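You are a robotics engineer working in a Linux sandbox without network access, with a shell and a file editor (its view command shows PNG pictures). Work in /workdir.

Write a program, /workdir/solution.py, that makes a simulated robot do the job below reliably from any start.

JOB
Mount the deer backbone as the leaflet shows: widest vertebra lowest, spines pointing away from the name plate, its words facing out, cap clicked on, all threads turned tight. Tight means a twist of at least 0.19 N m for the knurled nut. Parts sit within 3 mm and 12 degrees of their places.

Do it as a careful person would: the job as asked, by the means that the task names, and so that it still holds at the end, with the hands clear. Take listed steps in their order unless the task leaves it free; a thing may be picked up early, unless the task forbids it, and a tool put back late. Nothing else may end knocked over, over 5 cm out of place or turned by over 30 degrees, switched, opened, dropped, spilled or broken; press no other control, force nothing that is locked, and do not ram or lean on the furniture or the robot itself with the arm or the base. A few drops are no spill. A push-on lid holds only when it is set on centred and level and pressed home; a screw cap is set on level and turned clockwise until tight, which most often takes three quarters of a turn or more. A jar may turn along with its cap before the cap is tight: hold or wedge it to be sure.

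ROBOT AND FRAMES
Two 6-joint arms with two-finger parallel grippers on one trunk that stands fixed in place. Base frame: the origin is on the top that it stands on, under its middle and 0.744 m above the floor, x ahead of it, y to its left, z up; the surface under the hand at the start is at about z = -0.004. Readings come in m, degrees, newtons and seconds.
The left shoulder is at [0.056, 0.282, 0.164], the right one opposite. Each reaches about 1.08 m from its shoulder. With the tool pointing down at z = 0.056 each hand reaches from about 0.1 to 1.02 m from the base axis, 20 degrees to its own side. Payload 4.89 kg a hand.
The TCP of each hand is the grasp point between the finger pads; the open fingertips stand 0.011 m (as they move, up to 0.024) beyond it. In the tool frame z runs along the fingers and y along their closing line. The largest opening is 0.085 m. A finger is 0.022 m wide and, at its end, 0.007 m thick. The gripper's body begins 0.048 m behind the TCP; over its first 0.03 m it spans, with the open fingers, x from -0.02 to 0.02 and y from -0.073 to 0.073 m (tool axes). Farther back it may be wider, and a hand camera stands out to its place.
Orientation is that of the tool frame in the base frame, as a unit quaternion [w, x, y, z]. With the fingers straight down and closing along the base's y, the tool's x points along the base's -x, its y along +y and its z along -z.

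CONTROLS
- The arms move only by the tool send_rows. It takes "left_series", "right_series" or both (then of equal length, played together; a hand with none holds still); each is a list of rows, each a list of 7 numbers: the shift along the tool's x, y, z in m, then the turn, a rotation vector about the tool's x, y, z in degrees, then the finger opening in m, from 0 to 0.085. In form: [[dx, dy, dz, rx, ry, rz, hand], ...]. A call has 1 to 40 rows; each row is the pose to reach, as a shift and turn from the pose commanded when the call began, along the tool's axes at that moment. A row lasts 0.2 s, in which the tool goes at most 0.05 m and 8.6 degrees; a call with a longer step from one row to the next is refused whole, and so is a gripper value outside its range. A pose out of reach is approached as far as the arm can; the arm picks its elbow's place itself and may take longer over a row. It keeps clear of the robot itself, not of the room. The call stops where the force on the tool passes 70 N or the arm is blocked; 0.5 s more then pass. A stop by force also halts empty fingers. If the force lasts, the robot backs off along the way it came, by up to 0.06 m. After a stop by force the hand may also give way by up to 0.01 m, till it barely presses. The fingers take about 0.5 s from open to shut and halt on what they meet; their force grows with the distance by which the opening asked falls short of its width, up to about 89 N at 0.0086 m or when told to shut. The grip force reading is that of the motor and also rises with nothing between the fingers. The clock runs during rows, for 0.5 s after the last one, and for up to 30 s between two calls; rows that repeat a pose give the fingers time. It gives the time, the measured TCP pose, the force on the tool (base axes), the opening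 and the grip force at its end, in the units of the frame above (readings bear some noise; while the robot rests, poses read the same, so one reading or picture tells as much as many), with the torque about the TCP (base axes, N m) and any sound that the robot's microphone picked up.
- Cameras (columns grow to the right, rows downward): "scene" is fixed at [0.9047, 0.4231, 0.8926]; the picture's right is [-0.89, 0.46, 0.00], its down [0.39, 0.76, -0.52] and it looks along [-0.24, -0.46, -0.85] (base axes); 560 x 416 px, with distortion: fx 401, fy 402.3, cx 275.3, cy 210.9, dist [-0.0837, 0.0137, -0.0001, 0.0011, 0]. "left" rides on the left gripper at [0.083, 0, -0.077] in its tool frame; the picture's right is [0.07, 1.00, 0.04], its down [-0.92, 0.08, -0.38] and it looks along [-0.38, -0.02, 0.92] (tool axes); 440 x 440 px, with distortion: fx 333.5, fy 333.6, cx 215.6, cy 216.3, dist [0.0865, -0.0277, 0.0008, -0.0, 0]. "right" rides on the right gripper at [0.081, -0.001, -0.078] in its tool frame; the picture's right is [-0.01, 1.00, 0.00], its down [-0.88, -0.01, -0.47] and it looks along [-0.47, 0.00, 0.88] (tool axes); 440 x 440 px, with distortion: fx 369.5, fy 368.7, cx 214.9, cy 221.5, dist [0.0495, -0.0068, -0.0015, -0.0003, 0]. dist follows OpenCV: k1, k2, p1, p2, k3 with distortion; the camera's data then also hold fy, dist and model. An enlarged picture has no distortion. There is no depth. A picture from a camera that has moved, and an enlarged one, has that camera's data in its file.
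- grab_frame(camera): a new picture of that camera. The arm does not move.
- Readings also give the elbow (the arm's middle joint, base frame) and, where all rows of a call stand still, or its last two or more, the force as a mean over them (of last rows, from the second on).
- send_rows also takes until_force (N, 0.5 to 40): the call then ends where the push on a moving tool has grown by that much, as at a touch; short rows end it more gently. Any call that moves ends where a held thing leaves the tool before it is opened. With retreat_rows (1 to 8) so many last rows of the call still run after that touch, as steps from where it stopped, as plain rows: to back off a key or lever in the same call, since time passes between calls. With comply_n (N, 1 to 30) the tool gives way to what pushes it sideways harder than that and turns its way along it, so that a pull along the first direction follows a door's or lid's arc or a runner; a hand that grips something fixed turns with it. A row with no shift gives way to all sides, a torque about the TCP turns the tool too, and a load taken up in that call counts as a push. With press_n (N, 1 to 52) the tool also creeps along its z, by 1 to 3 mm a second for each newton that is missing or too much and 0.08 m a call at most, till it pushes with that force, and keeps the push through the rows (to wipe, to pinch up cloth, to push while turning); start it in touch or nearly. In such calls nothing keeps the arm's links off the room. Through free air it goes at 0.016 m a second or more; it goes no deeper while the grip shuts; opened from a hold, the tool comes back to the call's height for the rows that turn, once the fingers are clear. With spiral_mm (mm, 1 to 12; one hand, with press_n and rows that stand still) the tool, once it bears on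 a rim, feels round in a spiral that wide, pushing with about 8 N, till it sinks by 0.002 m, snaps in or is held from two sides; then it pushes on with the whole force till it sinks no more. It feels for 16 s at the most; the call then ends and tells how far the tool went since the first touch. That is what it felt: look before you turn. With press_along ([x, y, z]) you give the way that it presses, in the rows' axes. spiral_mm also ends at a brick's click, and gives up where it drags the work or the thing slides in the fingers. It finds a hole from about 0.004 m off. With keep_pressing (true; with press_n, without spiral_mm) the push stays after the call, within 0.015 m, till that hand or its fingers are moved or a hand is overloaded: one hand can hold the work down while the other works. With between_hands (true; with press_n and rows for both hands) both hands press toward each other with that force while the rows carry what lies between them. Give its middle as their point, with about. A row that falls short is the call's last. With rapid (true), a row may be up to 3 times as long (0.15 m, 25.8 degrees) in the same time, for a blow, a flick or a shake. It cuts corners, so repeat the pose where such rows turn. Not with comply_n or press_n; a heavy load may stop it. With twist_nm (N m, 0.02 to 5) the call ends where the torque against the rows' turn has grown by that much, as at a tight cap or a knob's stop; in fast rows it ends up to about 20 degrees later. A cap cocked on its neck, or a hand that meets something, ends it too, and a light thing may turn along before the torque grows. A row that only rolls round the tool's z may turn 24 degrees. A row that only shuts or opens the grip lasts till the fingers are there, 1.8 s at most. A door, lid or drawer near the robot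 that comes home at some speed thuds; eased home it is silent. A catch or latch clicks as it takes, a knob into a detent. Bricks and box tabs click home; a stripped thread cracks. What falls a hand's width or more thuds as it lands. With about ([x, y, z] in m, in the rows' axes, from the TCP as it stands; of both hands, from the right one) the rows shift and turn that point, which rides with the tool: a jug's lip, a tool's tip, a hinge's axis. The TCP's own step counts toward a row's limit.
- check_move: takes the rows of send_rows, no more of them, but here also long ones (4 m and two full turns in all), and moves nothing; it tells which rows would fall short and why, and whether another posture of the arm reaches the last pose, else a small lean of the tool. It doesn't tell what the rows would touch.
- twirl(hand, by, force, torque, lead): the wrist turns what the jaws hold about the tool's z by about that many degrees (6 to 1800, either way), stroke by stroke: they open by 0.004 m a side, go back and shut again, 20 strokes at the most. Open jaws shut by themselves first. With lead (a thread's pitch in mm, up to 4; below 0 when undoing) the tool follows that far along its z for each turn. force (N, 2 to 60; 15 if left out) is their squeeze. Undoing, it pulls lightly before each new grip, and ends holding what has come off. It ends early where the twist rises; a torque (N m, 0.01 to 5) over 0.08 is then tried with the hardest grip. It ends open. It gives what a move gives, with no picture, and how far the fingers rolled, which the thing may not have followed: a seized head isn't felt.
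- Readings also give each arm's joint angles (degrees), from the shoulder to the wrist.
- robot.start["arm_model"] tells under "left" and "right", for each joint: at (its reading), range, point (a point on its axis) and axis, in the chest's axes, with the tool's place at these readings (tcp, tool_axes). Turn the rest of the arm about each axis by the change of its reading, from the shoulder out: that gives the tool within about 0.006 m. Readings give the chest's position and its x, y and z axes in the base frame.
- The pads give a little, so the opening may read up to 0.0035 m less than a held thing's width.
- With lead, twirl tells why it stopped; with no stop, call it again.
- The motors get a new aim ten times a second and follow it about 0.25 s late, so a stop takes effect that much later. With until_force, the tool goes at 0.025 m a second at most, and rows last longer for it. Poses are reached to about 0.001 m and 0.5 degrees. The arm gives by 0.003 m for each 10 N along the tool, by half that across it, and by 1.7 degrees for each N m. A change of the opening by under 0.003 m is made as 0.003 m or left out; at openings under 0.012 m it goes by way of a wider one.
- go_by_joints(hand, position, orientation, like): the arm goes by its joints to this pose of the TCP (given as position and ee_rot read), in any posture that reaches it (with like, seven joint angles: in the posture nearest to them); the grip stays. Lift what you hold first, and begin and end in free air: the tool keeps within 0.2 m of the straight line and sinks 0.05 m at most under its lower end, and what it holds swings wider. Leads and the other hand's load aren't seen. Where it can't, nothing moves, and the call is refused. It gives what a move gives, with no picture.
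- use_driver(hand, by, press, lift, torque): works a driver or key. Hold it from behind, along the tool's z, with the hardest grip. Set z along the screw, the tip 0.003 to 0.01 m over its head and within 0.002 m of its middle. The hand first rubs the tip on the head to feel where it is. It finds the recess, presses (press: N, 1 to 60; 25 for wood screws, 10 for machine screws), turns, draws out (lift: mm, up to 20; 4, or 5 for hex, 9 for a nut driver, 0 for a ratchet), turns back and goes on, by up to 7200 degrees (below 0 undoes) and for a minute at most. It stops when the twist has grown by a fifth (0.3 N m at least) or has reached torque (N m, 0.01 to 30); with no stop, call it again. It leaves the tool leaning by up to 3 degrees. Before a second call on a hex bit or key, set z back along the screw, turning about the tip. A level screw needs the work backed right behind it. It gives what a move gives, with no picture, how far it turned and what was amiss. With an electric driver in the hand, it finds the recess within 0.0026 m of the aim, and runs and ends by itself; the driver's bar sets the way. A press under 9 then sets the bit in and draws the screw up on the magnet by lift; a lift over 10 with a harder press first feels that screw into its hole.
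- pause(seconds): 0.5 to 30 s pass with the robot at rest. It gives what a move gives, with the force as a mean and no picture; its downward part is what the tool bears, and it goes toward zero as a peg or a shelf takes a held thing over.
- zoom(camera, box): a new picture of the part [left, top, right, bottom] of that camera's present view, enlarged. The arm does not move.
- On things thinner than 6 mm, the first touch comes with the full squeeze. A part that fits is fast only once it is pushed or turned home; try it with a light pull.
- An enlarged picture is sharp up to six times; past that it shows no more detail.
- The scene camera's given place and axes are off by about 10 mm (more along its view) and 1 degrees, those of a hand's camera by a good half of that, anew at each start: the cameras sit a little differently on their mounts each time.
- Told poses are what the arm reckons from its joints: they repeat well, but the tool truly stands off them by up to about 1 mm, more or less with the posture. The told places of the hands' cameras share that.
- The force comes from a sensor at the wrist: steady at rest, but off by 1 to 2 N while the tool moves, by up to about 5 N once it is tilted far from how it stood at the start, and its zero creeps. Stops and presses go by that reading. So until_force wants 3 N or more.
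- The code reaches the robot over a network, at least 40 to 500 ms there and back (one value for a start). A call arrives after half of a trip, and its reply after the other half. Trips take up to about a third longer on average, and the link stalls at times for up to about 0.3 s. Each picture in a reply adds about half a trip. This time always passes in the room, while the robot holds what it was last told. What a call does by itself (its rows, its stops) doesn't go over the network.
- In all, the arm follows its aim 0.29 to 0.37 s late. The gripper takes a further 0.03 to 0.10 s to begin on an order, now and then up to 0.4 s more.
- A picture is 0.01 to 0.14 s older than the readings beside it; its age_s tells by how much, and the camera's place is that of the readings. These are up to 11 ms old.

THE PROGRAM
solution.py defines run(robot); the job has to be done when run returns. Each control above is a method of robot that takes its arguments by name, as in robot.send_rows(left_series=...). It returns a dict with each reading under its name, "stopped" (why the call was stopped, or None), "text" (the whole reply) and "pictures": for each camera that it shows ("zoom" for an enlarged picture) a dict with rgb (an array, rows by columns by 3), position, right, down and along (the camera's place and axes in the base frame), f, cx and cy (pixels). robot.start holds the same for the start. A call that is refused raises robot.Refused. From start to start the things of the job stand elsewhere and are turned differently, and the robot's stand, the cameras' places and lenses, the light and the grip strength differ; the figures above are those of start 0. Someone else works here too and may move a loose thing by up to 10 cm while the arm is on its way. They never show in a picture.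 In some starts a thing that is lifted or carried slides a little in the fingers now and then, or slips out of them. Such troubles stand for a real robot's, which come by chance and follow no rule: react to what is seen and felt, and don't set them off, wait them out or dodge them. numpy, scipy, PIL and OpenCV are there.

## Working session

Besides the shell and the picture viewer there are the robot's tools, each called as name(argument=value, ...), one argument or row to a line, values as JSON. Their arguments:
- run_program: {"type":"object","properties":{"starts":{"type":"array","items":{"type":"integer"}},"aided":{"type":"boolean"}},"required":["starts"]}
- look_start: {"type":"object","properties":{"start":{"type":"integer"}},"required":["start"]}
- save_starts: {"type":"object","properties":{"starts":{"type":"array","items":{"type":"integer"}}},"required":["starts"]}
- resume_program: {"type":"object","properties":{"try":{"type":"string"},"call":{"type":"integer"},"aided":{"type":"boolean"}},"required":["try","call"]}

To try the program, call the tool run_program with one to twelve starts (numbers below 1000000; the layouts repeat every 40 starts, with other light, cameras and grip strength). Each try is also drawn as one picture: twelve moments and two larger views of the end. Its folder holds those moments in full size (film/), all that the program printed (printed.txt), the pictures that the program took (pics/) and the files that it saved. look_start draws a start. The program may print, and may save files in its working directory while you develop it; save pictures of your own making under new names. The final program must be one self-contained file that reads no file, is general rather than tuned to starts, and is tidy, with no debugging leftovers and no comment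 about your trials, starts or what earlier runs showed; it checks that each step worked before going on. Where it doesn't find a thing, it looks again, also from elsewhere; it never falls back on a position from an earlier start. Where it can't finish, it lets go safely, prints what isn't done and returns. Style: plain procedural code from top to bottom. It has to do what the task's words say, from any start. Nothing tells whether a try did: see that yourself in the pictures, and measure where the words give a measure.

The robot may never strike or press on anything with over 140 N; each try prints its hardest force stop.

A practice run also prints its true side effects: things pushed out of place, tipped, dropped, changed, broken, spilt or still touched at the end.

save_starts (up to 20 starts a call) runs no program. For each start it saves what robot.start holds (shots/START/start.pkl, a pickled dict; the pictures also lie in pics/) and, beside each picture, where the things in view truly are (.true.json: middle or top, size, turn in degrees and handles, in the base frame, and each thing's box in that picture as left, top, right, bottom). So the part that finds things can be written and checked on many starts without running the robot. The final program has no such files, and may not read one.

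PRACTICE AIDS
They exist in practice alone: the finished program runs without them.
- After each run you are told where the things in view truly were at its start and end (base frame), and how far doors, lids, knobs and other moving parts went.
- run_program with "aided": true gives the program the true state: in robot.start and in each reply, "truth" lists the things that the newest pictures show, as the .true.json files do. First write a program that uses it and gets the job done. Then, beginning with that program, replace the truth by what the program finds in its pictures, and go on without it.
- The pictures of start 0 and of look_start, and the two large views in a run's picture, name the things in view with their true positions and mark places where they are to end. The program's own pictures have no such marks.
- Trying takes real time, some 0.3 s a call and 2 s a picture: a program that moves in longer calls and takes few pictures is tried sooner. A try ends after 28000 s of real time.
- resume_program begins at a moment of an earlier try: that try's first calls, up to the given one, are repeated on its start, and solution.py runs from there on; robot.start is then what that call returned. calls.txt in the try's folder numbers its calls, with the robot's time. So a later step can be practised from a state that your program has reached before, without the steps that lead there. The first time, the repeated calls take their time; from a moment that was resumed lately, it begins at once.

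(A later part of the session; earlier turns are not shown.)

```bash
cd /workdir && cat src/j_work.py
```

```text
# ---------------------------------------------------------------- picking up and setting down

SQUEEZE = 5 * MM


def is_holding(hand):
    return opening(hand) > state['gap'][hand] + 1.5 * MM


def view_radius(part):
    return max(size(part)) / 2 + 0.02


def look_closely(hand, part, azimuth):
    """Find the part anew from above, and the board's edge if it lies near."""
    point, radius = centre(part), view_radius(part) + 0.005
    state['gap'][hand] = WIDE_OPEN
    if part['kind'] == 'plate' and lean(part['pose'][:3, 2]) < 45:
        front = heading(-part['pose'][:3, 1]) + np.array([0, -15, 15, -30, 30, -45, 45])
        view = (look(hand, point, radius, 0.25, (30,), front[:3]) or look(hand, point, radius, 0.25, (30, 22), front)
                or look(hand, point, radius, 0.42, (30, 22), front))
    else:
        slants = (30, 20) if part['kind'] == 'nut' and is_upside_down(part, part['pose']) else (0, 15, 30)
        view = (look(hand, point, radius, 0.23, slants[:1], (azimuth,)) or look(hand, point, radius, 0.23, slants)
                or look(hand, point, radius, 0.42))
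    if view is None:
        raise Trouble(f"the hand cannot get over the {part['name']}")
    if beyond_board(point) > -0.02:
        things['board']['pose'] = refit_board([take(hand)], 0.004)
    score, pose = best_fit(part, [part['pose']], view, 0.008, 1)
    lose(part)
    note([(score + 0.08 * is_upside_down(part, pose), part, pose)] + recognise([part['kind']], view, project(view, point)))
    if part['pose'] is None:
        state['misses'].append(point)
        raise Trouble(f"the {part['name']} is not where it was")
    return view


def measure_hold(hand, part, guess):
    """The part's pose in the tool's frame, from a picture of it between the fingers; None if it isn't seen there."""
    radius = max(size(part)[0 if part['kind'] == 'plate' else 1:]) / 2 + 0.013
    view = take(hand, centre(part, tool(hand) @ guess), radius)
    view['told'] = inverse(view['tool']) @ view['told']
    pose, support = fit(part, guess, [view], (3 * MM, 1 * MM, 2 * MM, 6, 8, 6), 0.007)
    pose, support = fit(part, pose, [view], (3 * MM, 1 * MM, 2 * MM, 6, 8, 6))
    if support[0] < 0.35:
        return None
    if part['name'] in STACK and np.degrees(np.linalg.norm(pose[:3, 2] - guess[:3, 2])) < 2:
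        level = shift(*(centre(part, pose) - centre(part, guess))) @ guess
        pose, support = fit(part, level, [view], (2 * MM, 1 * MM, 1 * MM, 0, 0, 6))
    return pose


def pick_up(hand, part, grasp, top_view):
    """Take the part and lift it. Gives its pose in the tool's frame."""
    state['gap'][hand] = grasp['gap']
    travel_to(hand, above(part['pose'] @ grasp['pose'], 0.06))
    pose, support = either_way_up(part, [top_view, take(hand, centre(part), view_radius(part))])
    if support[1] < 0.4:
        lose(part)
        raise Trouble(f"the {part['name']} is not where it was")
    if apart(pose, part['pose'])[1] > 90:
        put(part, pose)
        raise Trouble(f"the {part['name']} lies the other way up")
    part['pose'], goal = pose, pose @ grasp['pose']
    if clearance(hand, goal, grasp['gap'], obstacles(part['name'])) < 0.3 * MM or floor_room(part, pose, grasp, MM) < 0.1 * MM:
        raise Trouble(f"there is no room for the fingers round the {part['name']}")
    pinpoint(hand, above(goal, 0.035))
    slide(hand, above(goal, 5 * MM), 0.004, until_force=4)['stopped'] or slide(hand, goal, 0.0015, until_force=4)
    if apart(tool(hand), goal)[0] > 3 * MM:
        raise Trouble(f"the fingers met something on their way to the {part['name']}")
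    if is_flat_plate(part, pose):
        set_gap(hand, grasp['width'] + 5 * MM)
        lower(hand, goal)
    expected = inverse(tool(hand)) @ pose
    held = measure_hold(hand, part, expected)
    if held is None or np.linalg.norm(centre(part, held) - centre(part, expected)) > 4 * MM:
        raise Trouble(f"the {part['name']} has moved")
    set_gap(hand, grasp['width'] - SQUEEZE)
    if not is_holding(hand) or opening(hand) > grasp['width'] + 3 * MM:
        raise Trouble(f"the fingers did not close on the {part['name']} properly")
    held = shift(y=-centre(part, held)[1] + centre(part, inverse(grasp['pose']))[1]) @ held
    points = cloud_of(part, held)[:, :3]
    state['load'][hand] = np.array([points.min(0), points.max(0)])
    lose(part)
    if slide(hand, above(goal, 0.06), 0.015)['stopped'] or not is_holding(hand):
        raise Trouble(f"the {part['name']} did not come along")
    return held


def let_go(hand, gap, rise):
    set_gap(hand, gap)
    state['load'][hand] = None
    slide(hand, above(state['aim'][hand], rise), 0.02)


def lower(hand, goal):
    """Go down to the goal and a little past it, or till the load touches."""
    if not slide(hand, shift(z=5 * MM) @ goal, 0.004, until_force=4)['stopped']:
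        slide(hand, shift(z=-12 * MM) @ goal, 0.6 * MM, until_force=3)


def set_down(hand, part, grasp, held, rest):
    travel_to(hand, shift(z=0.04) @ rest @ inverse(held))
    seen = measure_hold(hand, part, held)
    lower(hand, rest @ inverse(held if seen is None else seen))
    put(part, rest)
    let_go(hand, grasp['gap'], 0.06)


def set_aside(hand, part, grasp):
    """Put down a part that could not be mounted: in a free place if one can be reached, else right below the hand."""
    cloud = obstacles()
    goals = [shift(z=0.05) @ rest @ grasp['pose'] for place in free_rests(part, tool(hand)[:3, 3], ATTITUDES[part['kind']][0]) for rest in place
             if strain(hand, picking_poses(rest, grasp), grasp['gap'], cloud) < 3]
    try:
        travel(hand, sorted(goals, key=lambda goal: effort(hand, goal)))
    finally:
        lose(part, tool(hand) @ inverse(grasp['pose']))
        lower(hand, shift(z=state['board_z'] + 0.025 - tool(hand)[2, 3]) @ state['aim'][hand])
        let_go(hand, grasp['gap'], 0.06)


# ---------------------------------------------------------------- mounting

def measure_stand(hand, point, radius, others=()):
    """Fit the stand to pictures of its slate and of the place that matters now, which has the last word."""
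    stand, others = things['stand'], riders(things['stand']['pose']) + list(others)
    pose = upright([*stand['pose'][:2, 3], state['stand_z'][hand]], heading(stand['pose'][:3, 0]))
    views = [take(hand, point, radius), take(hand, pose[:3, 3] + 0.02 * EZ, 0.1)]
    pose, support = fit(stand, pose, views, (5 * MM, 5 * MM, 0.4 * MM, 0, 0, 4), 0.01, others)
    if support.max() < 0.4:
        lose(stand)
        raise Trouble('the stand is not where it was')
    pose, support = fit(stand, pose, views[:1], (1 * MM, 1 * MM, 0.3 * MM, 0, 0, 0.3), 0.0, others)
    put(stand, pose)


def measure_nut(hand, others=()):
    """Place the stand by the nut on its rod. Gives how far the nut is above its seat."""
    nut, stand, below = things['nut'], things['stand'], (things[STACK[-2]], things[STACK[-2]]['pose'])
    view = take(hand, rod_tip() - 0.012 * EZ, 0.032)
    pose, support = fit(nut, nut['pose'], [view], (2 * MM, 2 * MM, 2 * MM, 0, 0, 0), 0.008, [(stand, stand['pose']), below, *others])
    if support[0] < 0.3:
        lose(stand)
        raise Trouble('the stand is not where it was')
    offset = pose[:3, 3] - nut['pose'][:3, 3]
    put(stand, shift(*offset[:2]) @ stand['pose'])
    return offset[2]


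def line_up(hand, part, held, spin):
    """Measure the part in the hand and its goal. Gives the tool's pose at the entry, and the part's in the tool."""
    travel_to(hand, spying(part, things['stand']['pose'] @ entry(part) @ turn(EZ, spin) @ inverse(held)))
    held, rise = measure_hold(hand, part, held), 0.0
    if held is None:
        raise Trouble(f"the {part['name']} does not sit right between the fingers")
    in_hand = [(part, tool(hand) @ held)]
    if part['kind'] == 'cap':
        rise = measure_nut(hand, in_hand)
    elif part['kind'] == 'plate':
        measure_stand(hand, (things['stand']['pose'] @ entry(part))[:3, 3], 0.05, in_hand)
    else:
        measure_stand(hand, rod_tip() - 0.015 * EZ, 0.025, in_hand)
    return shift(z=rise) @ things['stand']['pose'] @ entry(part) @ turn(EZ, spin) @ inverse(held), held


def feel_down(hand, goal, way, enough, step, push, radius):
    """Go this way down from the goal. Where the load catches too soon, back off and try again a little to the side.

    Tells whether it got deep enough.
    """
    for x, y, _ in [(0, 0, 0), *ring(radius, 0, 7)[[0, 3, 6, 2, 5, 1, 4]]]:
        if x or y:
            slide(hand, shift(x, y, tool(hand)[2, 3] - goal[2, 3] + 2.5 * MM) @ goal)
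        slide(hand, shift(x, y, -way) @ goal, step, until_force=push)
        if goal[2, 3] - tool(hand)[2, 3] > enough:
            return True
    return False


def thread(hand, part, grasp, held, goal, radius):
    """Take the part down from its entry and open the fingers. Tells whether it is off the hand."""
    kind, way = part['kind'], way_down(part, inverse(held))
    slide(hand, shift(z=0.012) @ goal, 0.015)
    pinpoint(hand, shift(z=2.5 * MM) @ goal, 0.3 * MM)
    if feel_down(hand, goal, 6 * MM, 4 * MM, 0.8 * MM, {'plate': 10, 'nut': 6, 'cap': 6}.get(kind, 3.5), radius):
        if kind in ('bone', 'disc'):
            feel_down(hand, goal, way, PAST_SHOULDER, 2.5 * MM, 6, 0.8 * MM)
        else:
            slide(hand, shift(z=-way - 2 * MM * (kind != 'nut')) @ goal, way / 9, until_force=6)
    if not is_holding(hand):
        return True
    seen = held if kind == 'cap' else measure_hold(hand, part, held)
    if seen is None or apart(held, seen)[1] > 12:
        return False
    depth = (goal @ held - tool(hand) @ seen)[2, 3]
    if depth < (0.02 if kind == 'bone' else 0.6 * way):
        return False
    set_gap(hand, grasp['gap'])
    if kind == 'bone' and depth < PAST_SHOULDER:
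        hanging = measure_hold(hand, part, seen)
        if hanging is not None and apart(hanging, seen)[0] < 5 * MM:
            set_gap(hand, grasp['width'] - SQUEEZE)
            return not is_holding(hand)
    return True


def insert(hand, part, grasp, held, spin):
    """Put the part on the rod or into the slot, feeling for the opening if it doesn't go in at once."""
    for radius in (1.0, 1.3, 2.0, 1.0):
        goal, held = line_up(hand, part, held, spin)
        try:
            if thread(hand, part, grasp, held, goal, radius * MM):
                state['load'][hand], state['gap'][hand] = None, grasp['gap']
                return
        finally:
            slide(hand, shift(z=goal[2, 3] + 0.02 - tool(hand)[2, 3]) @ state['aim'][hand], 0.004 if is_holding(hand) else 0.02)
    raise Trouble(f"the {part['name']} would not go on")


def is_seated(hand, part):
    """Whether the part is seen in its place: from where the hand is or else from some side."""
    stand = things['stand']
    pose = stand['pose'] @ seat(part) @ shift(z=NUT_THREAD * (part['kind'] == 'nut'))
    others = [(stand, stand['pose'])] + [rider for rider in riders(stand['pose']) if rider[0] is not part]
    point, radius, front = centre(part, pose), view_radius(part), heading(-pose[:3, 1])
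    sides = (look(hand, point, radius, 0.25, (50, 35), front + side + np.arange(-45, 46, 15)) for side in (0, 120, 240))
    for view in filter(None, itertools.chain([take(hand, point, radius)], sides)):
        found, support = fit(part, pose, [view], (0.7 * MM, 0.7 * MM, 3 * MM, 1, 1, 4), 0.004, others)
        if support[0] > 0.42 and apart(found, pose)[0] < 3 * MM:
            return True
    return False


def try_mounting(part):
    """One try at a part. It may only get as far as a better place on the board."""
    if things['stand']['pose'] is None:
        search('stand')
    if part['pose'] is None:
        search(part['name'])
    plan = make_plan(part)
    hand = plan['hand'] if plan else min(state['stand_z'], key=lambda hand: -SIDE[hand] * centre(part)[1])
    if plan and hinders(things['leaflet']['pose'], hand, plan['poses']):
        refuge = leaflet_refuge(plan)
        return part['movable'].clear() if refuge is None else move_leaflet(refuge)
    if hand not in state['stand_z']:
        calibrate(hand)
    view = look_closely(hand, part, heading(plan['poses'][0][:3, 0]) if plan else 0)
    plan = make_plan(part)
    if plan is None:
        raise Trouble(f"no hand can take the {part['name']} where it lies")
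    if plan['hand'] != hand or hinders(things['leaflet']['pose'], hand, plan['poses']):
        return
    grasp = plan['grasp']
    try:
        held = pick_up(hand, part, grasp, view)
        if 'rest' in plan:
            return set_down(hand, part, grasp, held, plan['rest'])
        insert(hand, part, grasp, held, plan['spin'])
    except Trouble:
        part['failed'].append((hand, grasp['pose']))
        if state['load'][hand] is not None and is_holding(hand):
            set_aside(hand, part, grasp)
        else:
            if state['load'][hand] is not None:
                lose(part, tool(hand) @ inverse(grasp['pose']))
            let_go(hand, grasp['gap'], 0.06)
        raise
    if not is_seated(hand, part):
        lose(part, things['stand']['pose'] @ seat(part))
        raise Trouble(f"the {part['name']} is not seen in its place")
    part['mounted'], part['pose'] = True, things['stand']['pose'] @ seat(part)


def persist(step, record, key, tries):
    """Repeat a step till it has noted under this key that it worked. Tells whether it did."""
    for _ in range(tries):
        try:
            step()
        except Trouble as trouble:
            print('Trouble:', trouble)
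        if record.get(key):
            return True
    return False


# ---------------------------------------------------------------- tightening the nut and clicking the cap on

# For each try at the nut: the twist to reach, in N m (0.19 is asked for), and the push as a share of the grip.
TIGHTENINGS = ((0.27, 0.33), (0.25, 0.5), (0.23, 0.22), (0.21, 0.33), (0.2, 0.15))


def over_rod(hand, z, roll):
    return rolled_pose(hand, np.r_[rod_tip()[:2], z], -EZ, roll)


def hover_over_rod(gap, height, roll):
    """Bring the nearest hand that can work there over the rod, and measure the stand. Gives that hand."""
    if things['stand']['pose'] is None:
        search('stand')
    for hand in sorted(state['stand_z'], key=lambda hand: np.linalg.norm(tool(hand)[:3, 3] - rod_tip())):
        state['gap'][hand] = WIDE_OPEN
        if not hinders(things['leaflet']['pose'], hand, [over_rod(hand, rod_tip()[2], 0)]) and travel(
                hand, [over_rod(hand, rod_tip()[2] + height, roll)]):
            measure_stand(hand, rod_tip() - 0.015 * EZ, 0.025)
            state['gap'][hand] = gap
            return hand
    raise Trouble('no hand can get over the rod')


def twist(hand):
    return state['read'][hand + '_ft_torque'][2]


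def has_clicked():
    return 'click' in state['heard'] or 'snap' in state['heard']


def bear_down(hand, newtons, free_force, way):
    """Press down till the hand pushes so hard, has sunk this way or hears a click."""
    floor, clicked = tool(hand)[2, 3] - way, has_clicked()
    for _ in range(60):
        missing = newtons - (force(hand)[2] - free_force)
        if missing < 1 or tool(hand)[2, 3] < floor or has_clicked() != clicked:
            break
        aim = shift(z=-np.clip(GIVE * missing, 0.8 * MM, 2 * MM)) @ state['aim'][hand]
        if slide(hand, aim)['stopped']:
            break
        state['aim'][hand] = aim


def spin_nut(hand, start, stroke, width):
    """Turn the nut down, stroke by stroke from this pose, till it meets the stack."""
    for _ in range(20):
        pinpoint(hand, start)
        free_twist = twist(hand)
        set_gap(hand, width - SQUEEZE)
        if not is_holding(hand):
            raise Trouble('the nut is not between the fingers')
        if roll_by(hand, stroke, twist_nm=0.07)['stopped']:
            roll_by(hand, 6)
        seated = twist(hand) - free_twist > 0.055
        set_gap(hand, width + 9 * MM)
        roll_by(hand, wrist_roll(hand, start) - wrist_roll(hand, tool(hand)))
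        if seated:
            break


def tighten_nut(wanted, share):
    """Spin the nut down, then turn it to the twist wanted while bearing on it, so that the stand stays put.

    The pads have to carry both the push and the twist, so the push is a share of what the grip gives.
    """
    nut, end = things['nut'], ROLL_LIMIT - 7
    width = size(nut)[0]
    hand = hover_over_rod(width + 9 * MM, 0.045, -end)
    z = things['stand']['pose'][2, 3] + seat(nut)[2, 3] + 6 * MM + fingertip(width)
    try:
        pinpoint(hand, over_rod(hand, z + 0.025, -end))
        if slide(hand, over_rod(hand, z, -end), 0.004, until_force=4)['stopped']:
            raise Trouble('the fingers met something on their way to the nut')
        spin_nut(hand, over_rod(hand, z, -end), 2 * end, width)
        free_force, free_twist = force(hand)[2], twist(hand)
        set_gap(hand, 0.0)
        level = state['aim'][hand][2, 3]
        bear_down(hand, share * min(state['read'][hand + '_grip_force'], 55), free_force, 1.5 * MM)
        twists = [0.0, 0.0]
        while len(twists) < 18 and sorted(twists)[-2] < wanted and tool(hand)[2, 3] > z - 4 * MM:
            roll_by(hand, 6 if twists[-1] < wanted else 2)
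            twists.append(twist(hand) - free_twist)
        roll_by(hand, -1)
        slide(hand, shift(z=level - state['aim'][hand][2, 3]) @ state['aim'][hand], 0.003)
    finally:
        let_go(hand, width + 0.02, 0.045)
    nut['tight'] = sorted(twists)[-2] >= wanted and abs(measure_nut(hand)) < 2.5 * MM
    state['heard'] = ''
    lose(things['stand'])


def click_cap():
    """Press the cap home with the palm, the open fingers on either side of the top vertebra.

    The microphone may miss the click, but no push fit withstands the whole push.
    """
    cap = things['cap']
    hand = hover_over_rod(WIDE_OPEN, 0.06, 0)
    measure_nut(hand, [(cap, cap['pose'])])
    z, cloud = cap['pose'][2, 3] + size(cap)[2] - PALM, obstacles('cap', 'nut', 'stand')
    goal = max((over_rod(hand, z, roll) for roll in range(-120, 121, 15)), key=lambda pose: clearance(hand, pose, WIDE_OPEN, cloud))
    pinpoint(hand, shift(z=0.085) @ goal)
    free_force = force(hand)[2]
    try:
        if slide(hand, shift(z=8 * MM) @ goal, 0.005, until_force=4)['stopped']:
            raise Trouble('the hand met something on its way to the cap')
        slide(hand, shift(z=-12 * MM) @ goal, 1.5 * MM, until_force=4)
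        bear_down(hand, 55, free_force, 8 * MM)
        bear_down(hand, 15, free_force, 2 * MM)
        pressed = has_clicked() or force(hand)[2] - free_force > 52
    finally:
        slide(hand, shift(z=0.1) @ goal, 0.008)
    cap['clicked'] = pressed and is_seated(hand, cap)


# ---------------------------------------------------------------- the job

def put_leaflet_back():
    """Slide the leaflet home, or as far toward it as one grip can."""
    leaflet = things['leaflet']
    measure_leaflet()
    if apart(leaflet['pose'], leaflet['home'])[0] > 0.02:
        stops = leaflet_path(leaflet['home'])[:0:-1]
        move_leaflet(next((stop for stop in stops if any(leaflet_grips(leaflet_path(stop)))), stops[0]))
    leaflet['back'] = apart(leaflet['pose'], leaflet['home'])[0] <= 0.02


def run(robot):
    wake_up(robot)
    nut, cap, leaflet = things['nut'], things['cap'], things['leaflet']
    if persist(survey, state, 'surveyed', 1):
        for part in map(things.get, PARTS):
            if not persist(functools.partial(try_mounting, part), part, 'mounted', 14):
                break
            if part is nut and not any(persist(functools.partial(tighten_nut, *way), nut, 'tight', 1) for way in TIGHTENINGS):
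                break
            if part is cap:
                persist(click_cap, cap, 'clicked', 3)
        persist(put_leaflet_back, leaflet, 'back', 5)
    persist(stand_back, state, 'clear', 2)
    undone = [f'the {name} is not mounted' for name in PARTS if not things[name]['mounted']]
    undone += [words for done, words in ((nut.get('tight'), 'the nut is not tight'), (cap.get('clicked'), 'the cap has not clicked'),
                                         (leaflet.get('back'), 'the leaflet was not seen back in its place')) if not done]
    print('Not done: ' + '; '.join(undone) if undone else 'The backbone is mounted.')
```

```bash
cd /workdir && cat tmp/bel3.py; echo ------; cat tmp/bel5.py; echo -----; cat tmp/bel2.py; echo ----; cat src/d_look.py; cat lg.sh
```

```text
exec(open('/workdir/lv.py').read().split("if __name__")[0])
import time
L=open_log('023_22')
for n in [32,33,34,41,42,43,56,58,59,64,67,74,78,80,90,91,92,99,104,106,107]:
    v=use(L,n); t=time.time()
    F=recognise(['bone'],v,np.array([220,220.])); s,m,p=max(F,key=lambda e:e[0])
    print(n,round(s,2),m['rank'],(centre(m,p)*1000).round(),p[:3,2].round(2),round(lean(p[:3,2])),np.round([f[0] for f in F],2),round(time.time()-t,1))
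------
exec(open('/workdir/lv.py').read().split("if __name__")[0])
L=open_log('023_22'); p0=pickle.load(open('/workdir/tmp/bel4.pkl','rb')); b={'kind':'bone','rank':5}; out=[]
for n in [32,33,34,41,42,43,56,58,59,64,67,74,78,80,90,91,92,99,104,106,107]:
    v=use(L,n); M=matches(b,resting_poses(b,v,np.array([220,220.])),v,0.04,2.2*shape_of(b)['grain'])
    good=[k for k,(s,p) in enumerate(M) if apart(p,p0)[1]<20 and np.linalg.norm(project(v,centre(b,p))-project(v,centre(b,p0)))<12]
    t=matches(b,[p0],v,0.005,2.2*shape_of(b)['grain'])[0][0]
    out.append(f"{n}:{project(v,centre(b,p0)).round()} top {M[0][0]:.2f} true {t:.2f} rank {good[:2]} {M[good[0]][0] if good else 0:.2f}")
print('\n'.join(out))
def colour(v,b,p):
    px=project(v,cloud_of(b,p)[:,:3]*0.7+0.3*centre(b,p)); px=np.clip(px,0,439).astype(int); return np.median(v['rgb'][px[:,1],px[:,0]],0)
print([colour(dev_view(L,n),b,p0).tolist() for n in (33,56,64,106)])
import glob
for d in sorted(glob.glob('/workdir/runs/02*/log.pkl')):
    L=pickle.load(open(d,'rb')); C=[]
    for f in L['fits']:
        if f['by']=='pick_up' and f['thing']['kind']=='bone' and f['support'].min()>0.5:
            for n in f['views']: C.append(colour(use(L,n),f['thing'],f['pose']))
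    if C: C=np.array(C); print(d.split('/')[3],'r',C[:,0].min(),'g/r',(C[:,1]/C[:,0]).min().round(2),(C[:,1]/C[:,0]).max().round(2),'b/r',(C[:,2]/C[:,0]).min().round(2),(C[:,2]/C[:,0]).max().round(2))
-----
exec(open('/workdir/lv.py').read().split("if __name__")[0])
import time
L=open_log('021_1'); p0=pickle.load(open('/workdir/tmp/bel.pkl','rb'))
for n in [108,110,111,123,124,130,137,138,139,144,145,146,147,151,152,153,109,112,113,114,116,117,121,127,131,133]:
    v=use(L,n); things['vertebra 6']['pose']=None; t=time.time()
    F=recognise(['bone'],v,np.array([220,220.])); s,m,p=max(F,key=lambda e:e[0])
    print(n,round(s,2),m['rank'],np.round(apart(p,p0),3),np.round([f[0] for f in F],2),round(time.time()-t,1))
----
# ---------------------------------------------------------------- taking pictures

def told_camera(picture):
    axes = np.column_stack([picture['right'], picture['down'], picture['along']])
    return frame(Rotation.from_matrix(axes).as_matrix(), picture['position'])


def camera(view):
    return view['told'] @ state['correction'][view['hand']]


def camera_now(hand):
    return tool(hand) @ state['mount'][hand] @ state['correction'][hand]


def project(view, points, pose=None):
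    local = carry(inverse(camera(view) if pose is None else pose), points)
    return view['centre'] + view['f'] * local[..., :2] / np.maximum(local[..., 2:], 1e-3)


def take(hand, point=None, radius=None):
    """An undistorted picture of a ball round the point, or of all that the hand's camera sees."""
    lens = state['lens'][hand]
    rows, columns = lens['rgb'].shape[:2]
    box = [0, 0, columns, rows]
    if point is not None:
        local = carry(inverse(camera_now(hand)), point)
        ray = local[:2] / local[2]
        pixel = np.array([lens['cx'], lens['cy']]) + lens['f'] * ray * (1 + lens['dist'][0] * ray @ ray)
        half = np.clip(lens['f'] * radius / local[2], rows / 12, rows / 2)
        pixel = np.clip(pixel, half, [columns - half, rows - half])
        box = [int(round(value)) for value in (*(pixel - half), *(pixel + half))]
    picture = call('zoom', camera=hand, box=box)['pictures']['zoom']
    return develop({'hand': hand, 'rgb': np.asarray(picture['rgb'], np.uint8), 'f': picture['f'],
                    'told': told_camera(picture), 'centre': np.array([picture['cx'], picture['cy']]),
                    'tool': tool(hand), 'gap': opening(hand)})


def develop(view):
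    """Add the picture's tones, with its colours stressed, and the mask of what the gripper leaves open."""
    rgb = view['rgb'].astype(np.float32)
    view['tones'] = 255 * (rgb / 255) ** 0.75 @ np.float32([[0.4, 1.0, 0.4], [0.5, -1.0, 0.4], [0.3, 0, -0.8]])
    mask = np.ones(rgb.shape[:2], np.uint8)
    for box in hand_boxes(min(view['gap'], WIDE_OPEN))[[0, 1, 2, 4, 5, 6]]:
        corners = project(view, carry(view['tool'], box_corners([box])))
        cv2.fillConvexPoly(mask, cv2.convexHull(np.clip(corners, -9999, 9999).astype(np.int32)), 0)
    view['open'], view['cache'] = mask > 0, {}
    return view


def vivid(view):
    """The view with its colours stressed still more: the black cap may be just as dark as the green board."""
    if 'vivid' not in view['cache']:
        view['cache']['vivid'] = dict(view, tones=view['tones'] * np.float32([1, 5, 2]), cache={})
    return view['cache']['vivid']


def viewpoint(hand, point, distance, slant, azimuth, tilt):
    """The tool pose that puts the camera at this distance from the point, this many degrees off straight above it."""
    attitude = hand_down((0, 0, 0), azimuth, tilt)
    eye = point + carry(turn(EZ, azimuth) @ turn(EY, slant), distance * EZ)
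    return shift(*(eye - (attitude @ state['mount'][hand] @ state['correction'][hand])[:3, 3])) @ attitude


def look(hand, point, radius, distance, slants=(0, 15, 30), azimuths=range(0, 360, 20)):
    """Bring the camera over the point and take a picture; None if the arm cannot get there."""
    for slant, tilt in itertools.product(slants, (22, 12)):
        poses = [viewpoint(hand, point, distance, slant, azimuth, tilt - slant) for azimuth in azimuths]
        poses.sort(key=lambda pose: effort(hand, pose) + abs(wrist_roll(hand, pose)) / 90)
        if travel(hand, poses, 0.012):
            return take(hand, point if radius else None, radius)
    return None


#!/bin/bash
# lg.sh RUN_START from_call to_call [grep -v pattern]
d=runs/${1%_*}_start${1#*_}; [ -d $d ] || d=$1
awk -v a=$2 -v b=$3 '{c=substr($2,2)+0} c>=a&&c<=b' $d/log.txt | grep -v "  recognise \| fit stand \[[0-9]*, [0-9]*, \|${4:-zzzz}" | sed "s/{.stops so far.*//; s/stopped in row \([0-9]*\) ([a-z]* hand): the force on the tool ch.*/STOP \1/; s/{pose=[^}]*}/{g}/; s/ cpu [0-9.]*$//; s/  */ /g; s/'until_force': /u/" | cut -c1-190
```

```bash
cd /workdir && cat src/e_fit.py; cat lv.py | head -60
```

```text
# ---------------------------------------------------------------- fitting shapes to pictures

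CAMERA_DOUBT = np.r_[np.full(3, 7 * MM), np.full(3, np.radians(0.8))]
VIEW_DOUBT = {True: 0.3 * MM, False: 6 * MM}  # how far views may disagree, by whether their camera is calibrated


def hidden_by(thing, points, eye):
    """Which points the thing's solids hide from the eye, all in the thing's frame."""
    form, scale = shape_of(thing), scale_of(thing)
    normals, offsets = form['planes'][:, :3].astype(np.float32), form['planes'][:, 3] * scale + 0.1 * MM
    here = points.astype(np.float32) @ normals.T + offsets.astype(np.float32)
    change = (normals @ eye + offsets).astype(np.float32) - here
    crossing = -here / np.where(change == 0, 1e-9, change)
    enters = np.maximum.reduceat(np.where(change < 0, crossing, 0), form['firsts'], axis=1)
    leaves = np.minimum.reduceat(np.where(change >= 0, crossing, 1), form['firsts'], axis=1)
    return (np.maximum(enters, 0) < leaves).any(1)


def outline(thing, pose, view, count=260, others=()):
    """Points on the edges that the thing would show in this view, with their pixels and the edges' normals there."""
    form, scale = shape_of(thing), scale_of(thing)
    eye = carry(inverse(pose), camera(view)[:3, 3])
    facing = (form['planes'] @ np.r_[eye / scale, 1] > 0)[form['sides']]
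    edges = [form['edges'][(facing[:, 0] != facing[:, 1]) | (facing[:, 0] & form['creases'])]]
    lifts = [np.zeros((len(edges[0]), 3))]
    for loop, normal, depth in form['marks']:
        if unit(eye - loop[0, 0] * scale) @ normal > (0.6 if depth else 0.2):
            edges.append(loop)
            lifts.append(np.tile(normal * depth, (len(loop), 1)))
    first_mark, edges, lifts = len(edges[0]), np.concatenate(edges) * scale, np.concatenate(lifts)
    along = edges[:, 1] - edges[:, 0]
    ends = np.r_[0, np.cumsum(np.linalg.norm(unit(edges[:, 1] - eye) - unit(edges[:, 0] - eye), axis=1))]
    rows, columns = view['open'].shape
    step = min(ends[-1] / count, 4 * rows / count / view['f'])
    share, index = np.modf(np.interp(np.arange(step / 2, ends[-1], step), ends, np.arange(len(ends))))
    index = index.astype(int)
    local = edges[index, 0] + share[:, None] * along[index]
    points = carry(pose, local)
    pixels = project(view, points)
    shown = ((pixels > 2) & (pixels < [columns - 3, rows - 3])).all(1)
    shown[shown] = view['open'][tuple(pixels[shown, ::-1].astype(int).T)]
    in_view = shown.mean()
    shown[shown] = ~hidden_by(thing, (local + lifts[index])[shown], eye)
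    unhidden = max(1, shown.sum())
    for other, place in others:
        back = inverse(place)
        shown[shown] = ~hidden_by(other, carry(back, points[shown]), carry(back @ pose, eye))
    tangents = unit(project(view, carry(pose, local + 1e-4 * unit(along[index]))[shown]) - pixels[shown])
    return {'points': points[shown], 'pixels': pixels[shown], 'normals': tangents[:, ::-1] * [1, -1],
            'marks': index[shown] >= first_mark, 'in_view': in_view * shown.sum() / unhidden}


def pixels_per_metre(view, point):
    return view['f'] / max(carry(inverse(camera(view)), point)[2], 0.03)


def gradients(image, blur):
    image = cv2.GaussianBlur(image.astype(np.float32), (0, 0), blur)
    return cv2.Sobel(image, -1, 1, 0, scale=1 / 8), cv2.Sobel(image, -1, 0, 1, scale=1 / 8)


def edge_maps(view, shrink):
    """For each of twelve directions, how clearly the shrunk picture shows an edge across it."""
    cache = view['cache']
    if shrink not in cache:
        dx, dy = gradients(cv2.resize(view['tones'], None, fx=1 / shrink, fy=1 / shrink, interpolation=cv2.INTER_AREA), 0.7)
        xx, xy, yy = (dx * dx).sum(2), (dx * dy).sum(2), (dy * dy).sum(2)
        floor = 1.2 * np.sqrt(np.percentile(xx + yy, 35))
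        across = [np.sqrt(np.maximum(xx * np.cos(a) ** 2 + xy * np.sin(2 * a) + yy * np.sin(a) ** 2, 0))
                  for a in np.arange(12, dtype=np.float32) * np.float32(np.pi / 12)]
        clear = [np.maximum(across[k] - 1.5 * across[k - 6] - floor, 0) for k in range(12)]
        cache[shrink] = np.array([cv2.GaussianBlur(edge / (edge + 4 + floor), (0, 0), 0.7) for edge in clear])
    return cache[shrink]


def best_shift(view, edge, reach, grain):
    """The shift in pixels, by up to reach metres, that lays these edges best on the picture, and how well."""
    if len(edge['points']) < 12:
        return np.zeros(2), 0.0
    density = pixels_per_metre(view, edge['points'].mean(0))
    shrink = int(np.clip(round(grain * density), 1, 8))
    span = int(np.clip(reach * density / shrink, 2, 90))
    cache = view['cache']
    if (shrink, span) not in cache:
        padded = np.pad(edge_maps(view, shrink), ((0, 0), (span, span + 1), (span, span + 1)), constant_values=0.05)
        cache[shrink, span] = sliding_window_view(padded, (2 * span + 1, 2 * span + 1), (1, 2))
    columns, rows = ((edge['pixels'] + 0.5) / shrink).astype(int).T
    directions = np.round(np.arctan2(edge['normals'][:, 1], edge['normals'][:, 0]) * 12 / np.pi).astype(int) % 12
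    scores = cache[shrink, span][directions, rows, columns].mean(0)
    row, column = np.unravel_index(scores.argmax(), scores.shape)
    return shrink * (np.array([column, row]) - span), scores.max()


def edge_offsets(view, pixels, normals, spread):
    """How far along each normal the picture shows the likeliest edge, and how clear that edge is (0 to 1)."""
    cache = view['cache']
    if 'slopes' not in cache:
        cache['slopes'] = gradients(view['tones'], 1.1)
        cache['noise'] = np.percentile(np.linalg.norm(cache['slopes'][0], axis=2), 40)
    steps = np.arange(-int(2.5 * spread) - 2, int(2.5 * spread) + 3)
    tangents = normals[:, ::-1] * [1, -1]
    spots = pixels[:, None] + steps[:, None] * normals[:, None]
    dx, dy = (sum(cv2.remap(slope, (spots + side * tangents[:, None]).astype(np.float32), None, cv2.INTER_LINEAR)
                  for side in (-2, 0, 2)) / 3 for slope in cache['slopes'])
    across, along = (np.linalg.norm(dx * way[:, None, :1] + dy * way[:, None, 1:], axis=2) for way in (normals, tangents))
    strength = np.maximum(across - 1.5 * along - 1.3 * cache['noise'], 0)[:, 1:-1]
    before, here, after = across[:, :-2], across[:, 1:-1], across[:, 2:]
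    clear = np.where((here > before) & (here >= after), strength / (strength + 0.5 + cache['noise']), 0)
    places = steps[1:-1] + np.clip(0.5 * (before - after) / np.minimum(before - 2 * here + after, -1e-6), -0.5, 0.5)
    best = np.arange(len(pixels)), (clear * np.exp(-0.5 * (places / spread) ** 2)).argmax(1)
    return places[best], clear[best]


def backing(edge, weights):
    """How well an outline is seen, from 0 to 1. The worst of its sides, directions and marks counts for half."""
    offsets = edge['pixels'] - edge['pixels'].mean(0)
    main = np.linalg.eigh(edge['normals'].T @ edge['normals'])[1]
    groups = [*(offsets @ main > 0).T, np.abs(edge['normals'] @ main[:, 0]) > 0.7, edge['marks']]
    return (weights.mean() + min(weights[side].mean() for group in groups for side in (group, ~group) if side.sum() > 4)) / 2


def fit(thing, guess, views, doubt, reach=0.0, others=(), calibrate=(), scale_doubt=0.0):
    """Lay the thing's shape on the views. Gives its pose and, for each view, the share of its edges that are seen.

    doubt is how far the guess may be off: along x, y and z in m, then about x, y and z in degrees. With reach, each
    view is first searched that far round the guess. The cameras named in calibrate and the kit's scale are corrected too.
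    """
    grain, views = shape_of(thing)['grain'], [vivid(view) if thing['kind'] == 'cap' else view for view in views]
    doubts = np.r_[doubt[:3], np.radians(doubt[3:]), scale_doubt,
                   np.concatenate([CAMERA_DOUBT * (hand in calibrate) for hand in HANDS]),
                   np.repeat([VIEW_DOUBT[view['hand'] in [*state['stand_z'], *calibrate]] for view in views], 2) * (len(views) > 1)]
    pose, moved = guess.copy(), np.zeros(len(doubts))
    for spread in ([None] if reach else []) + [2.2 * grain, 1.6 * grain, 1.1 * grain, 0.8 * grain, 0.6 * grain, 0.5 * grain, 0.5 * grain]:
        pivot = carry(pose, middle(thing))
        matrices, misses, support = [np.eye(len(doubts))], [-moved], []
        for number, view in enumerate(views):
            edge = outline(thing, pose, view, others=others)
            if len(edge['points']) < 12:
                support.append(0.0)
                continue
            lens, normals = camera(view), edge['normals']
            first = next(k for k, earlier in enumerate(views) if np.allclose(earlier['told'], view['told'], atol=3e-4))
            own = slice(19 + 2 * first, 21 + 2 * first)
            local = carry(inverse(lens), edge['points'])
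            density = view['f'] / local[:, 2]
            if spread is None:
                offsets, weights = normals @ best_shift(view, edge, reach, grain)[0], np.ones(len(normals))
            else:
                pixels = edge['pixels'] + density[:, None] * (moved * doubts)[own]
                width = np.clip(spread * np.median(density), 1.2, 16)
                offsets, clear = edge_offsets(view, pixels, normals, width)
                weights = clear * np.exp(-0.5 * (offsets / width) ** 2)
                support.append(backing(edge, weights))
            pull = np.c_[normals, -(normals * local[:, :2]).sum(1) / local[:, 2]]
            world = pull @ lens[:3, :3].T
            matrix = np.zeros((len(normals), len(doubts)))
            matrix[:, :7] = np.c_[world, np.cross(edge['points'] - pivot, world),
                                  (world * (edge['points'] - pose[:3, 3])).sum(1)]
            column = 7 + 6 * HANDS.index(view['hand'])
            matrix[:, column:column + 6] = -np.c_[pull, np.cross(local, pull)]
            matrix[:, own] = normals
            trust = np.sqrt(weights) / np.maximum(grain, 1.5 / density)
            matrices.append(matrix * doubts * trust[:, None])
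            misses.append(offsets / density * trust)
        matrix, miss = np.vstack(matrices), np.concatenate(misses)
        change = np.linalg.solve(matrix.T @ matrix, matrix.T @ miss)
        moved += change
        change *= doubts
        pose = shift(*(pivot + change[:3])) @ turn(change[3:6], np.degrees(1)) @ shift(*-pivot) @ pose
        state['scale'] *= 1 + change[6]
        for hand, part in zip(HANDS, (change[7:13], change[13:19])):
            state['correction'][hand] = state['correction'][hand] @ shift(*part[:3]) @ turn(part[3:], np.degrees(1))
    return pose, np.array(support)


# usage: lv.py DIR [views...] ; shows logged views with fitted outlines.  exec-able: defines open_log, use
import sys; sys.path.insert(0,'/workdir')
exec(open('/workdir/dev.py').read())
def open_log(d):
    d=d if '/' in d else f'/workdir/runs/{d.split("_")[0]}_start{d.split("_")[1]}'
    L=pickle.load(open(d+'/log.pkl','rb')); return L
def use(L,n):
    v=L['views'][n]; state.update(scale=v['scale'],correction=dict(v['correction']),board_z=v['board_z'],stand_z=v['stand_z']); things.clear(); things.update(v['things'])
    return dev_view(L,n)
def dev_view(L,n):
    v=L['views'][n]
    if 'rgb' not in v: v['rgb']=cv2.imdecode(v['png'],-1); develop(v)
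    return v
def pic(L,n,plain=False):
    v=use(L,n); F=[f for f in L['fits'] if n in f['views']]
    if F and F[-1]['by']=='calibrate': use(L,min(max(F[-1]['views'])+1,len(L['views'])-1))
    if F and F[-1]['by']=='measure_hold': v=dict(v,told=inverse(v['tool'])@v['told'])
    T=[(F[-1]['thing'],F[-1]['pose'])] if F else [(t,t['pose']) for t in L['views'][min(n+1,len(L['views'])-1)]['things'].values() if t['pose'] is not None]
    return (f"{n} {v['tag']}"+(f" {F[-1]['support'][F[-1]['views'].index(n)]:.2f}" if F else ''), v['rgb'] if plain else draw(v,T,150))
if __name__=='__main__':
    L=open_log(sys.argv[1]); ns=[]; plain='p' in sys.argv
    for a in sys.argv[2:]:
        if a=='p': continue
        ns+=list(range(int(a.split('-')[0]),int(a.split('-')[-1])+1)) if a[0].isdigit() else [v['n'] for v in L['views'] if a in v['tag']]
    ns=[n for n in ns if n<len(L['views'])]
    cols=1 if len(ns)==1 else 2 if len(ns) in (2,4) else 3 if len(ns)<7 else 4 if len(ns)<13 else 5
    show([pic(L,n,plain) for n in ns],cols,{1:2,2:1.2,3:1,4:0.8,5:0.65}[cols])
```

```bash
cd /workdir && export OMP_NUM_THREADS=1 && python lv.py 023_22 33 56 64 106 78 91 p && grep -n "def \|^[A-Z_]* =" src/a_base.py src/b_things.py src/c_arm.py src/h_plan.py src/i_leaflet.py | cut -c1-150
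```

```text
src/a_base.py:12:HANDS = ('left', 'right')
src/a_base.py:13:OTHER = {'left': 'right', 'right': 'left'}
src/a_base.py:14:SIDE = {'left': 1.0, 'right': -1.0}
src/a_base.py:16:MM = 0.001
src/a_base.py:29:def frame(rotation=np.eye(3), position=(0, 0, 0)):
src/a_base.py:35:def shift(x=0.0, y=0.0, z=0.0):
src/a_base.py:39:def turn(axis, degrees):
src/a_base.py:43:def inverse(pose):
src/a_base.py:47:def carry(pose, points):
src/a_base.py:51:def unit(vector):
src/a_base.py:55:def cross(a, b):
src/a_base.py:59:def wrap(degrees):
src/a_base.py:63:def heading(vector):
src/a_base.py:67:def lean(axis):
src/a_base.py:72:def turn_vector(pose):
src/a_base.py:76:def apart(a, b):
src/a_base.py:81:def upright(position, yaw=0.0):
src/a_base.py:85:def hand_down(position, azimuth, tilt=0.0):
src/a_base.py:90:def line(a, b, step):
src/a_base.py:95:def balls(points, radius):
src/a_base.py:100:def cloud_distance(a, b):
src/b_things.py:6:BOARD_THICKNESS = 9 * MM
src/b_things.py:9:PAST_SHOULDER = 35 * MM  # this far down the rod, a part is on its square
src/b_things.py:10:NUT_THREAD = 6 * MM  # the last of the nut's way, which it has to be turned
src/b_things.py:11:CAP_LOOSE = 7 * MM  # how far the cap goes on before it has to be pressed
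src/b_things.py:14:def ring(radius, z, count=32):
src/b_things.py:19:def rectangle(width, depth, z, y=0):
src/b_things.py:23:def block(width, depth, bottom, top, y=0):
src/b_things.py:27:def lathe(*profile):
src/b_things.py:31:def ball(centre, radii):
src/b_things.py:35:def post(x, y, z, radius, half_height):
src/b_things.py:41:def stand_shape():
src/b_things.py:53:def disc_shape():
src/b_things.py:59:def nut_shape():
src/b_things.py:66:def cap_shape():
src/b_things.py:70:def plate_shape():
src/b_things.py:75:def holder_shape():
src/b_things.py:79:def bone_shape(rank):
src/b_things.py:96:def leaflet_shape():
src/b_things.py:100:def board_shape():
src/b_things.py:104:def pedestal_shape():
src/b_things.py:109:KINDS = {'stand': (stand_shape, 0.6 * MM, 8 * MM), 'bone': (bone_shape, 0.7 * MM, 5 * MM),
src/b_things.py:116:def surface_points(triangles, spacing):
src/b_things.py:125:def shape(kind, *rank):
src/b_things.py:149:def shape_of(thing):
src/b_things.py:153:def scale_of(thing):
src/b_things.py:157:def size(thing):
src/b_things.py:161:def middle(thing):
src/b_things.py:166:def centre(thing, pose=None):
src/b_things.py:170:def turned_over(thing, pose, axis=EY):
src/b_things.py:175:def cloud_of(thing, pose):
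src/b_things.py:179:def placed(*but):
src/b_things.py:184:def beyond_board(points):
src/b_things.py:190:def ground(points, margin=0.0):
src/c_arm.py:4:LINK_RADII = np.array([0.062, 0.056, 0.056, 0.046, 0.046, 0.046, 0.043])
src/c_arm.py:5:ROLL_LIMIT = 171.0
src/c_arm.py:6:WIDE_OPEN = 0.085
src/c_arm.py:7:PALM = 0.048  # behind the TCP
src/c_arm.py:8:GIVE = 0.5 * MM  # per newton
src/c_arm.py:9:WAITING_PLACES = list(itertools.product((0, 25, -20, 50, -45, 75), (0.5, 0.22)))  # swing and height
src/c_arm.py:12:def fingertip(gap):
src/c_arm.py:17:def wrist_axes(hand, position, pointing):
src/c_arm.py:26:def wrist_roll(hand, pose):
src/c_arm.py:31:def rolled_pose(hand, position, pointing, roll):
src/c_arm.py:36:def arm_links(hand, pose, strict=True):
src/c_arm.py:58:def hand_boxes(gap):
src/c_arm.py:72:def box_corners(boxes):
src/c_arm.py:76:def box_distance(points, boxes):
src/c_arm.py:81:def link_distance(points, links):
src/c_arm.py:87:def link_cloud(hand, pose):
src/c_arm.py:91:def arm_cloud(hand, pose):
src/c_arm.py:95:def obstacles(*but):
src/c_arm.py:104:def clearance(hand, pose, gap, cloud, load=None):
src/c_arm.py:132:def call(name, **arguments):
src/c_arm.py:142:def tool(hand):
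src/c_arm.py:147:def opening(hand):
src/c_arm.py:151:def force(hand):
src/c_arm.py:155:def between(hand, a, b, step=0.045, angle=7.5):
src/c_arm.py:170:def play(hand, poses, **options):
src/c_arm.py:193:def slide(hand, goal, step=0.045, **options):
src/c_arm.py:201:def pinpoint(hand, goal, tolerance=0.8 * MM):
src/c_arm.py:211:def exits(hand, pose, height, thorough):
src/c_arm.py:215:    def raised(z, reach=0.78, pointing=pose[:3, 2], start=pose):
src/c_arm.py:230:def swept(hand, a, b):
src/c_arm.py:243:def free_ways(hand, goal, cloud, thorough=False):
src/c_arm.py:249:    def free(stations):
src/c_arm.py:269:def effort(hand, goal, start=None):
src/c_arm.py:276:def follow(hand, way):
src/c_arm.py:282:def waiting_pose(hand, swing, height, roll=0.0):
src/c_arm.py:288:def waiting_places(hand, poses, cloud, least=0.03, roll=0.0):
src/c_arm.py:298:def withdraw(hand, places):
src/c_arm.py:309:def make_way(hand, poses, cloud):
src/c_arm.py:316:def stand_back():
src/c_arm.py:326:def go(hand, goal, onward, cloud, may_withdraw=True):
src/c_arm.py:343:def travel(hand, goals, room=0.001):
src/c_arm.py:350:def travel_to(hand, goal):
src/c_arm.py:355:def set_gap(hand, gap):
src/c_arm.py:360:def roll_by(hand, degrees, **options):
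src/h_plan.py:4:ATTITUDES = {kind: [turn(EX, tip) for tip in tips]
src/h_plan.py:8:def grasp_families(part):
src/h_plan.py:27:def grasps(part):
src/h_plan.py:45:def floor_room(part, pose, grasp, margin=2.5 * MM):
src/h_plan.py:55:def above(pose, height):
src/h_plan.py:60:def strain(hand, poses, gap, cloud):
src/h_plan.py:73:def hinders(leaflet_pose, hand, poses):
src/h_plan.py:78:def entry(part):
src/h_plan.py:83:def way_down(part, grasp_pose):
src/h_plan.py:92:def spying(part, pose):
src/h_plan.py:99:def mounting_poses(part, grasp_pose, spin):
src/h_plan.py:104:def picking_poses(pose, grasp):
src/h_plan.py:108:def suits(part, pose, grasp):
src/h_plan.py:115:def picking_cost(hand, part, pose, grasp, cloud):
src/h_plan.py:123:def mounting_plan(part, pose, endings):
src/h_plan.py:142:def free_rests(part, near, attitude):
src/h_plan.py:156:def spun(part, rest, grasp):
src/h_plan.py:161:def picks(part, pose, rest, cloud, count):
src/h_plan.py:168:def moving_plan(part, attitude, onward_cost):
src/h_plan.py:188:def make_plan(part):
src/h_plan.py:195:    def mounting_cost(rest):
src/h_plan.py:198:    def tipping_cost(attitude, rest):
src/i_leaflet.py:3:def leaflet_path(goal):
src/i_leaflet.py:9:def leaflet_room(pose, cloud):
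src/i_leaflet.py:17:def leaflet_grips(path):
src/i_leaflet.py:31:def measure_leaflet():
src/i_leaflet.py:48:def move_leaflet(goal):
src/i_leaflet.py:72:def leaflet_refuge(plan):
```

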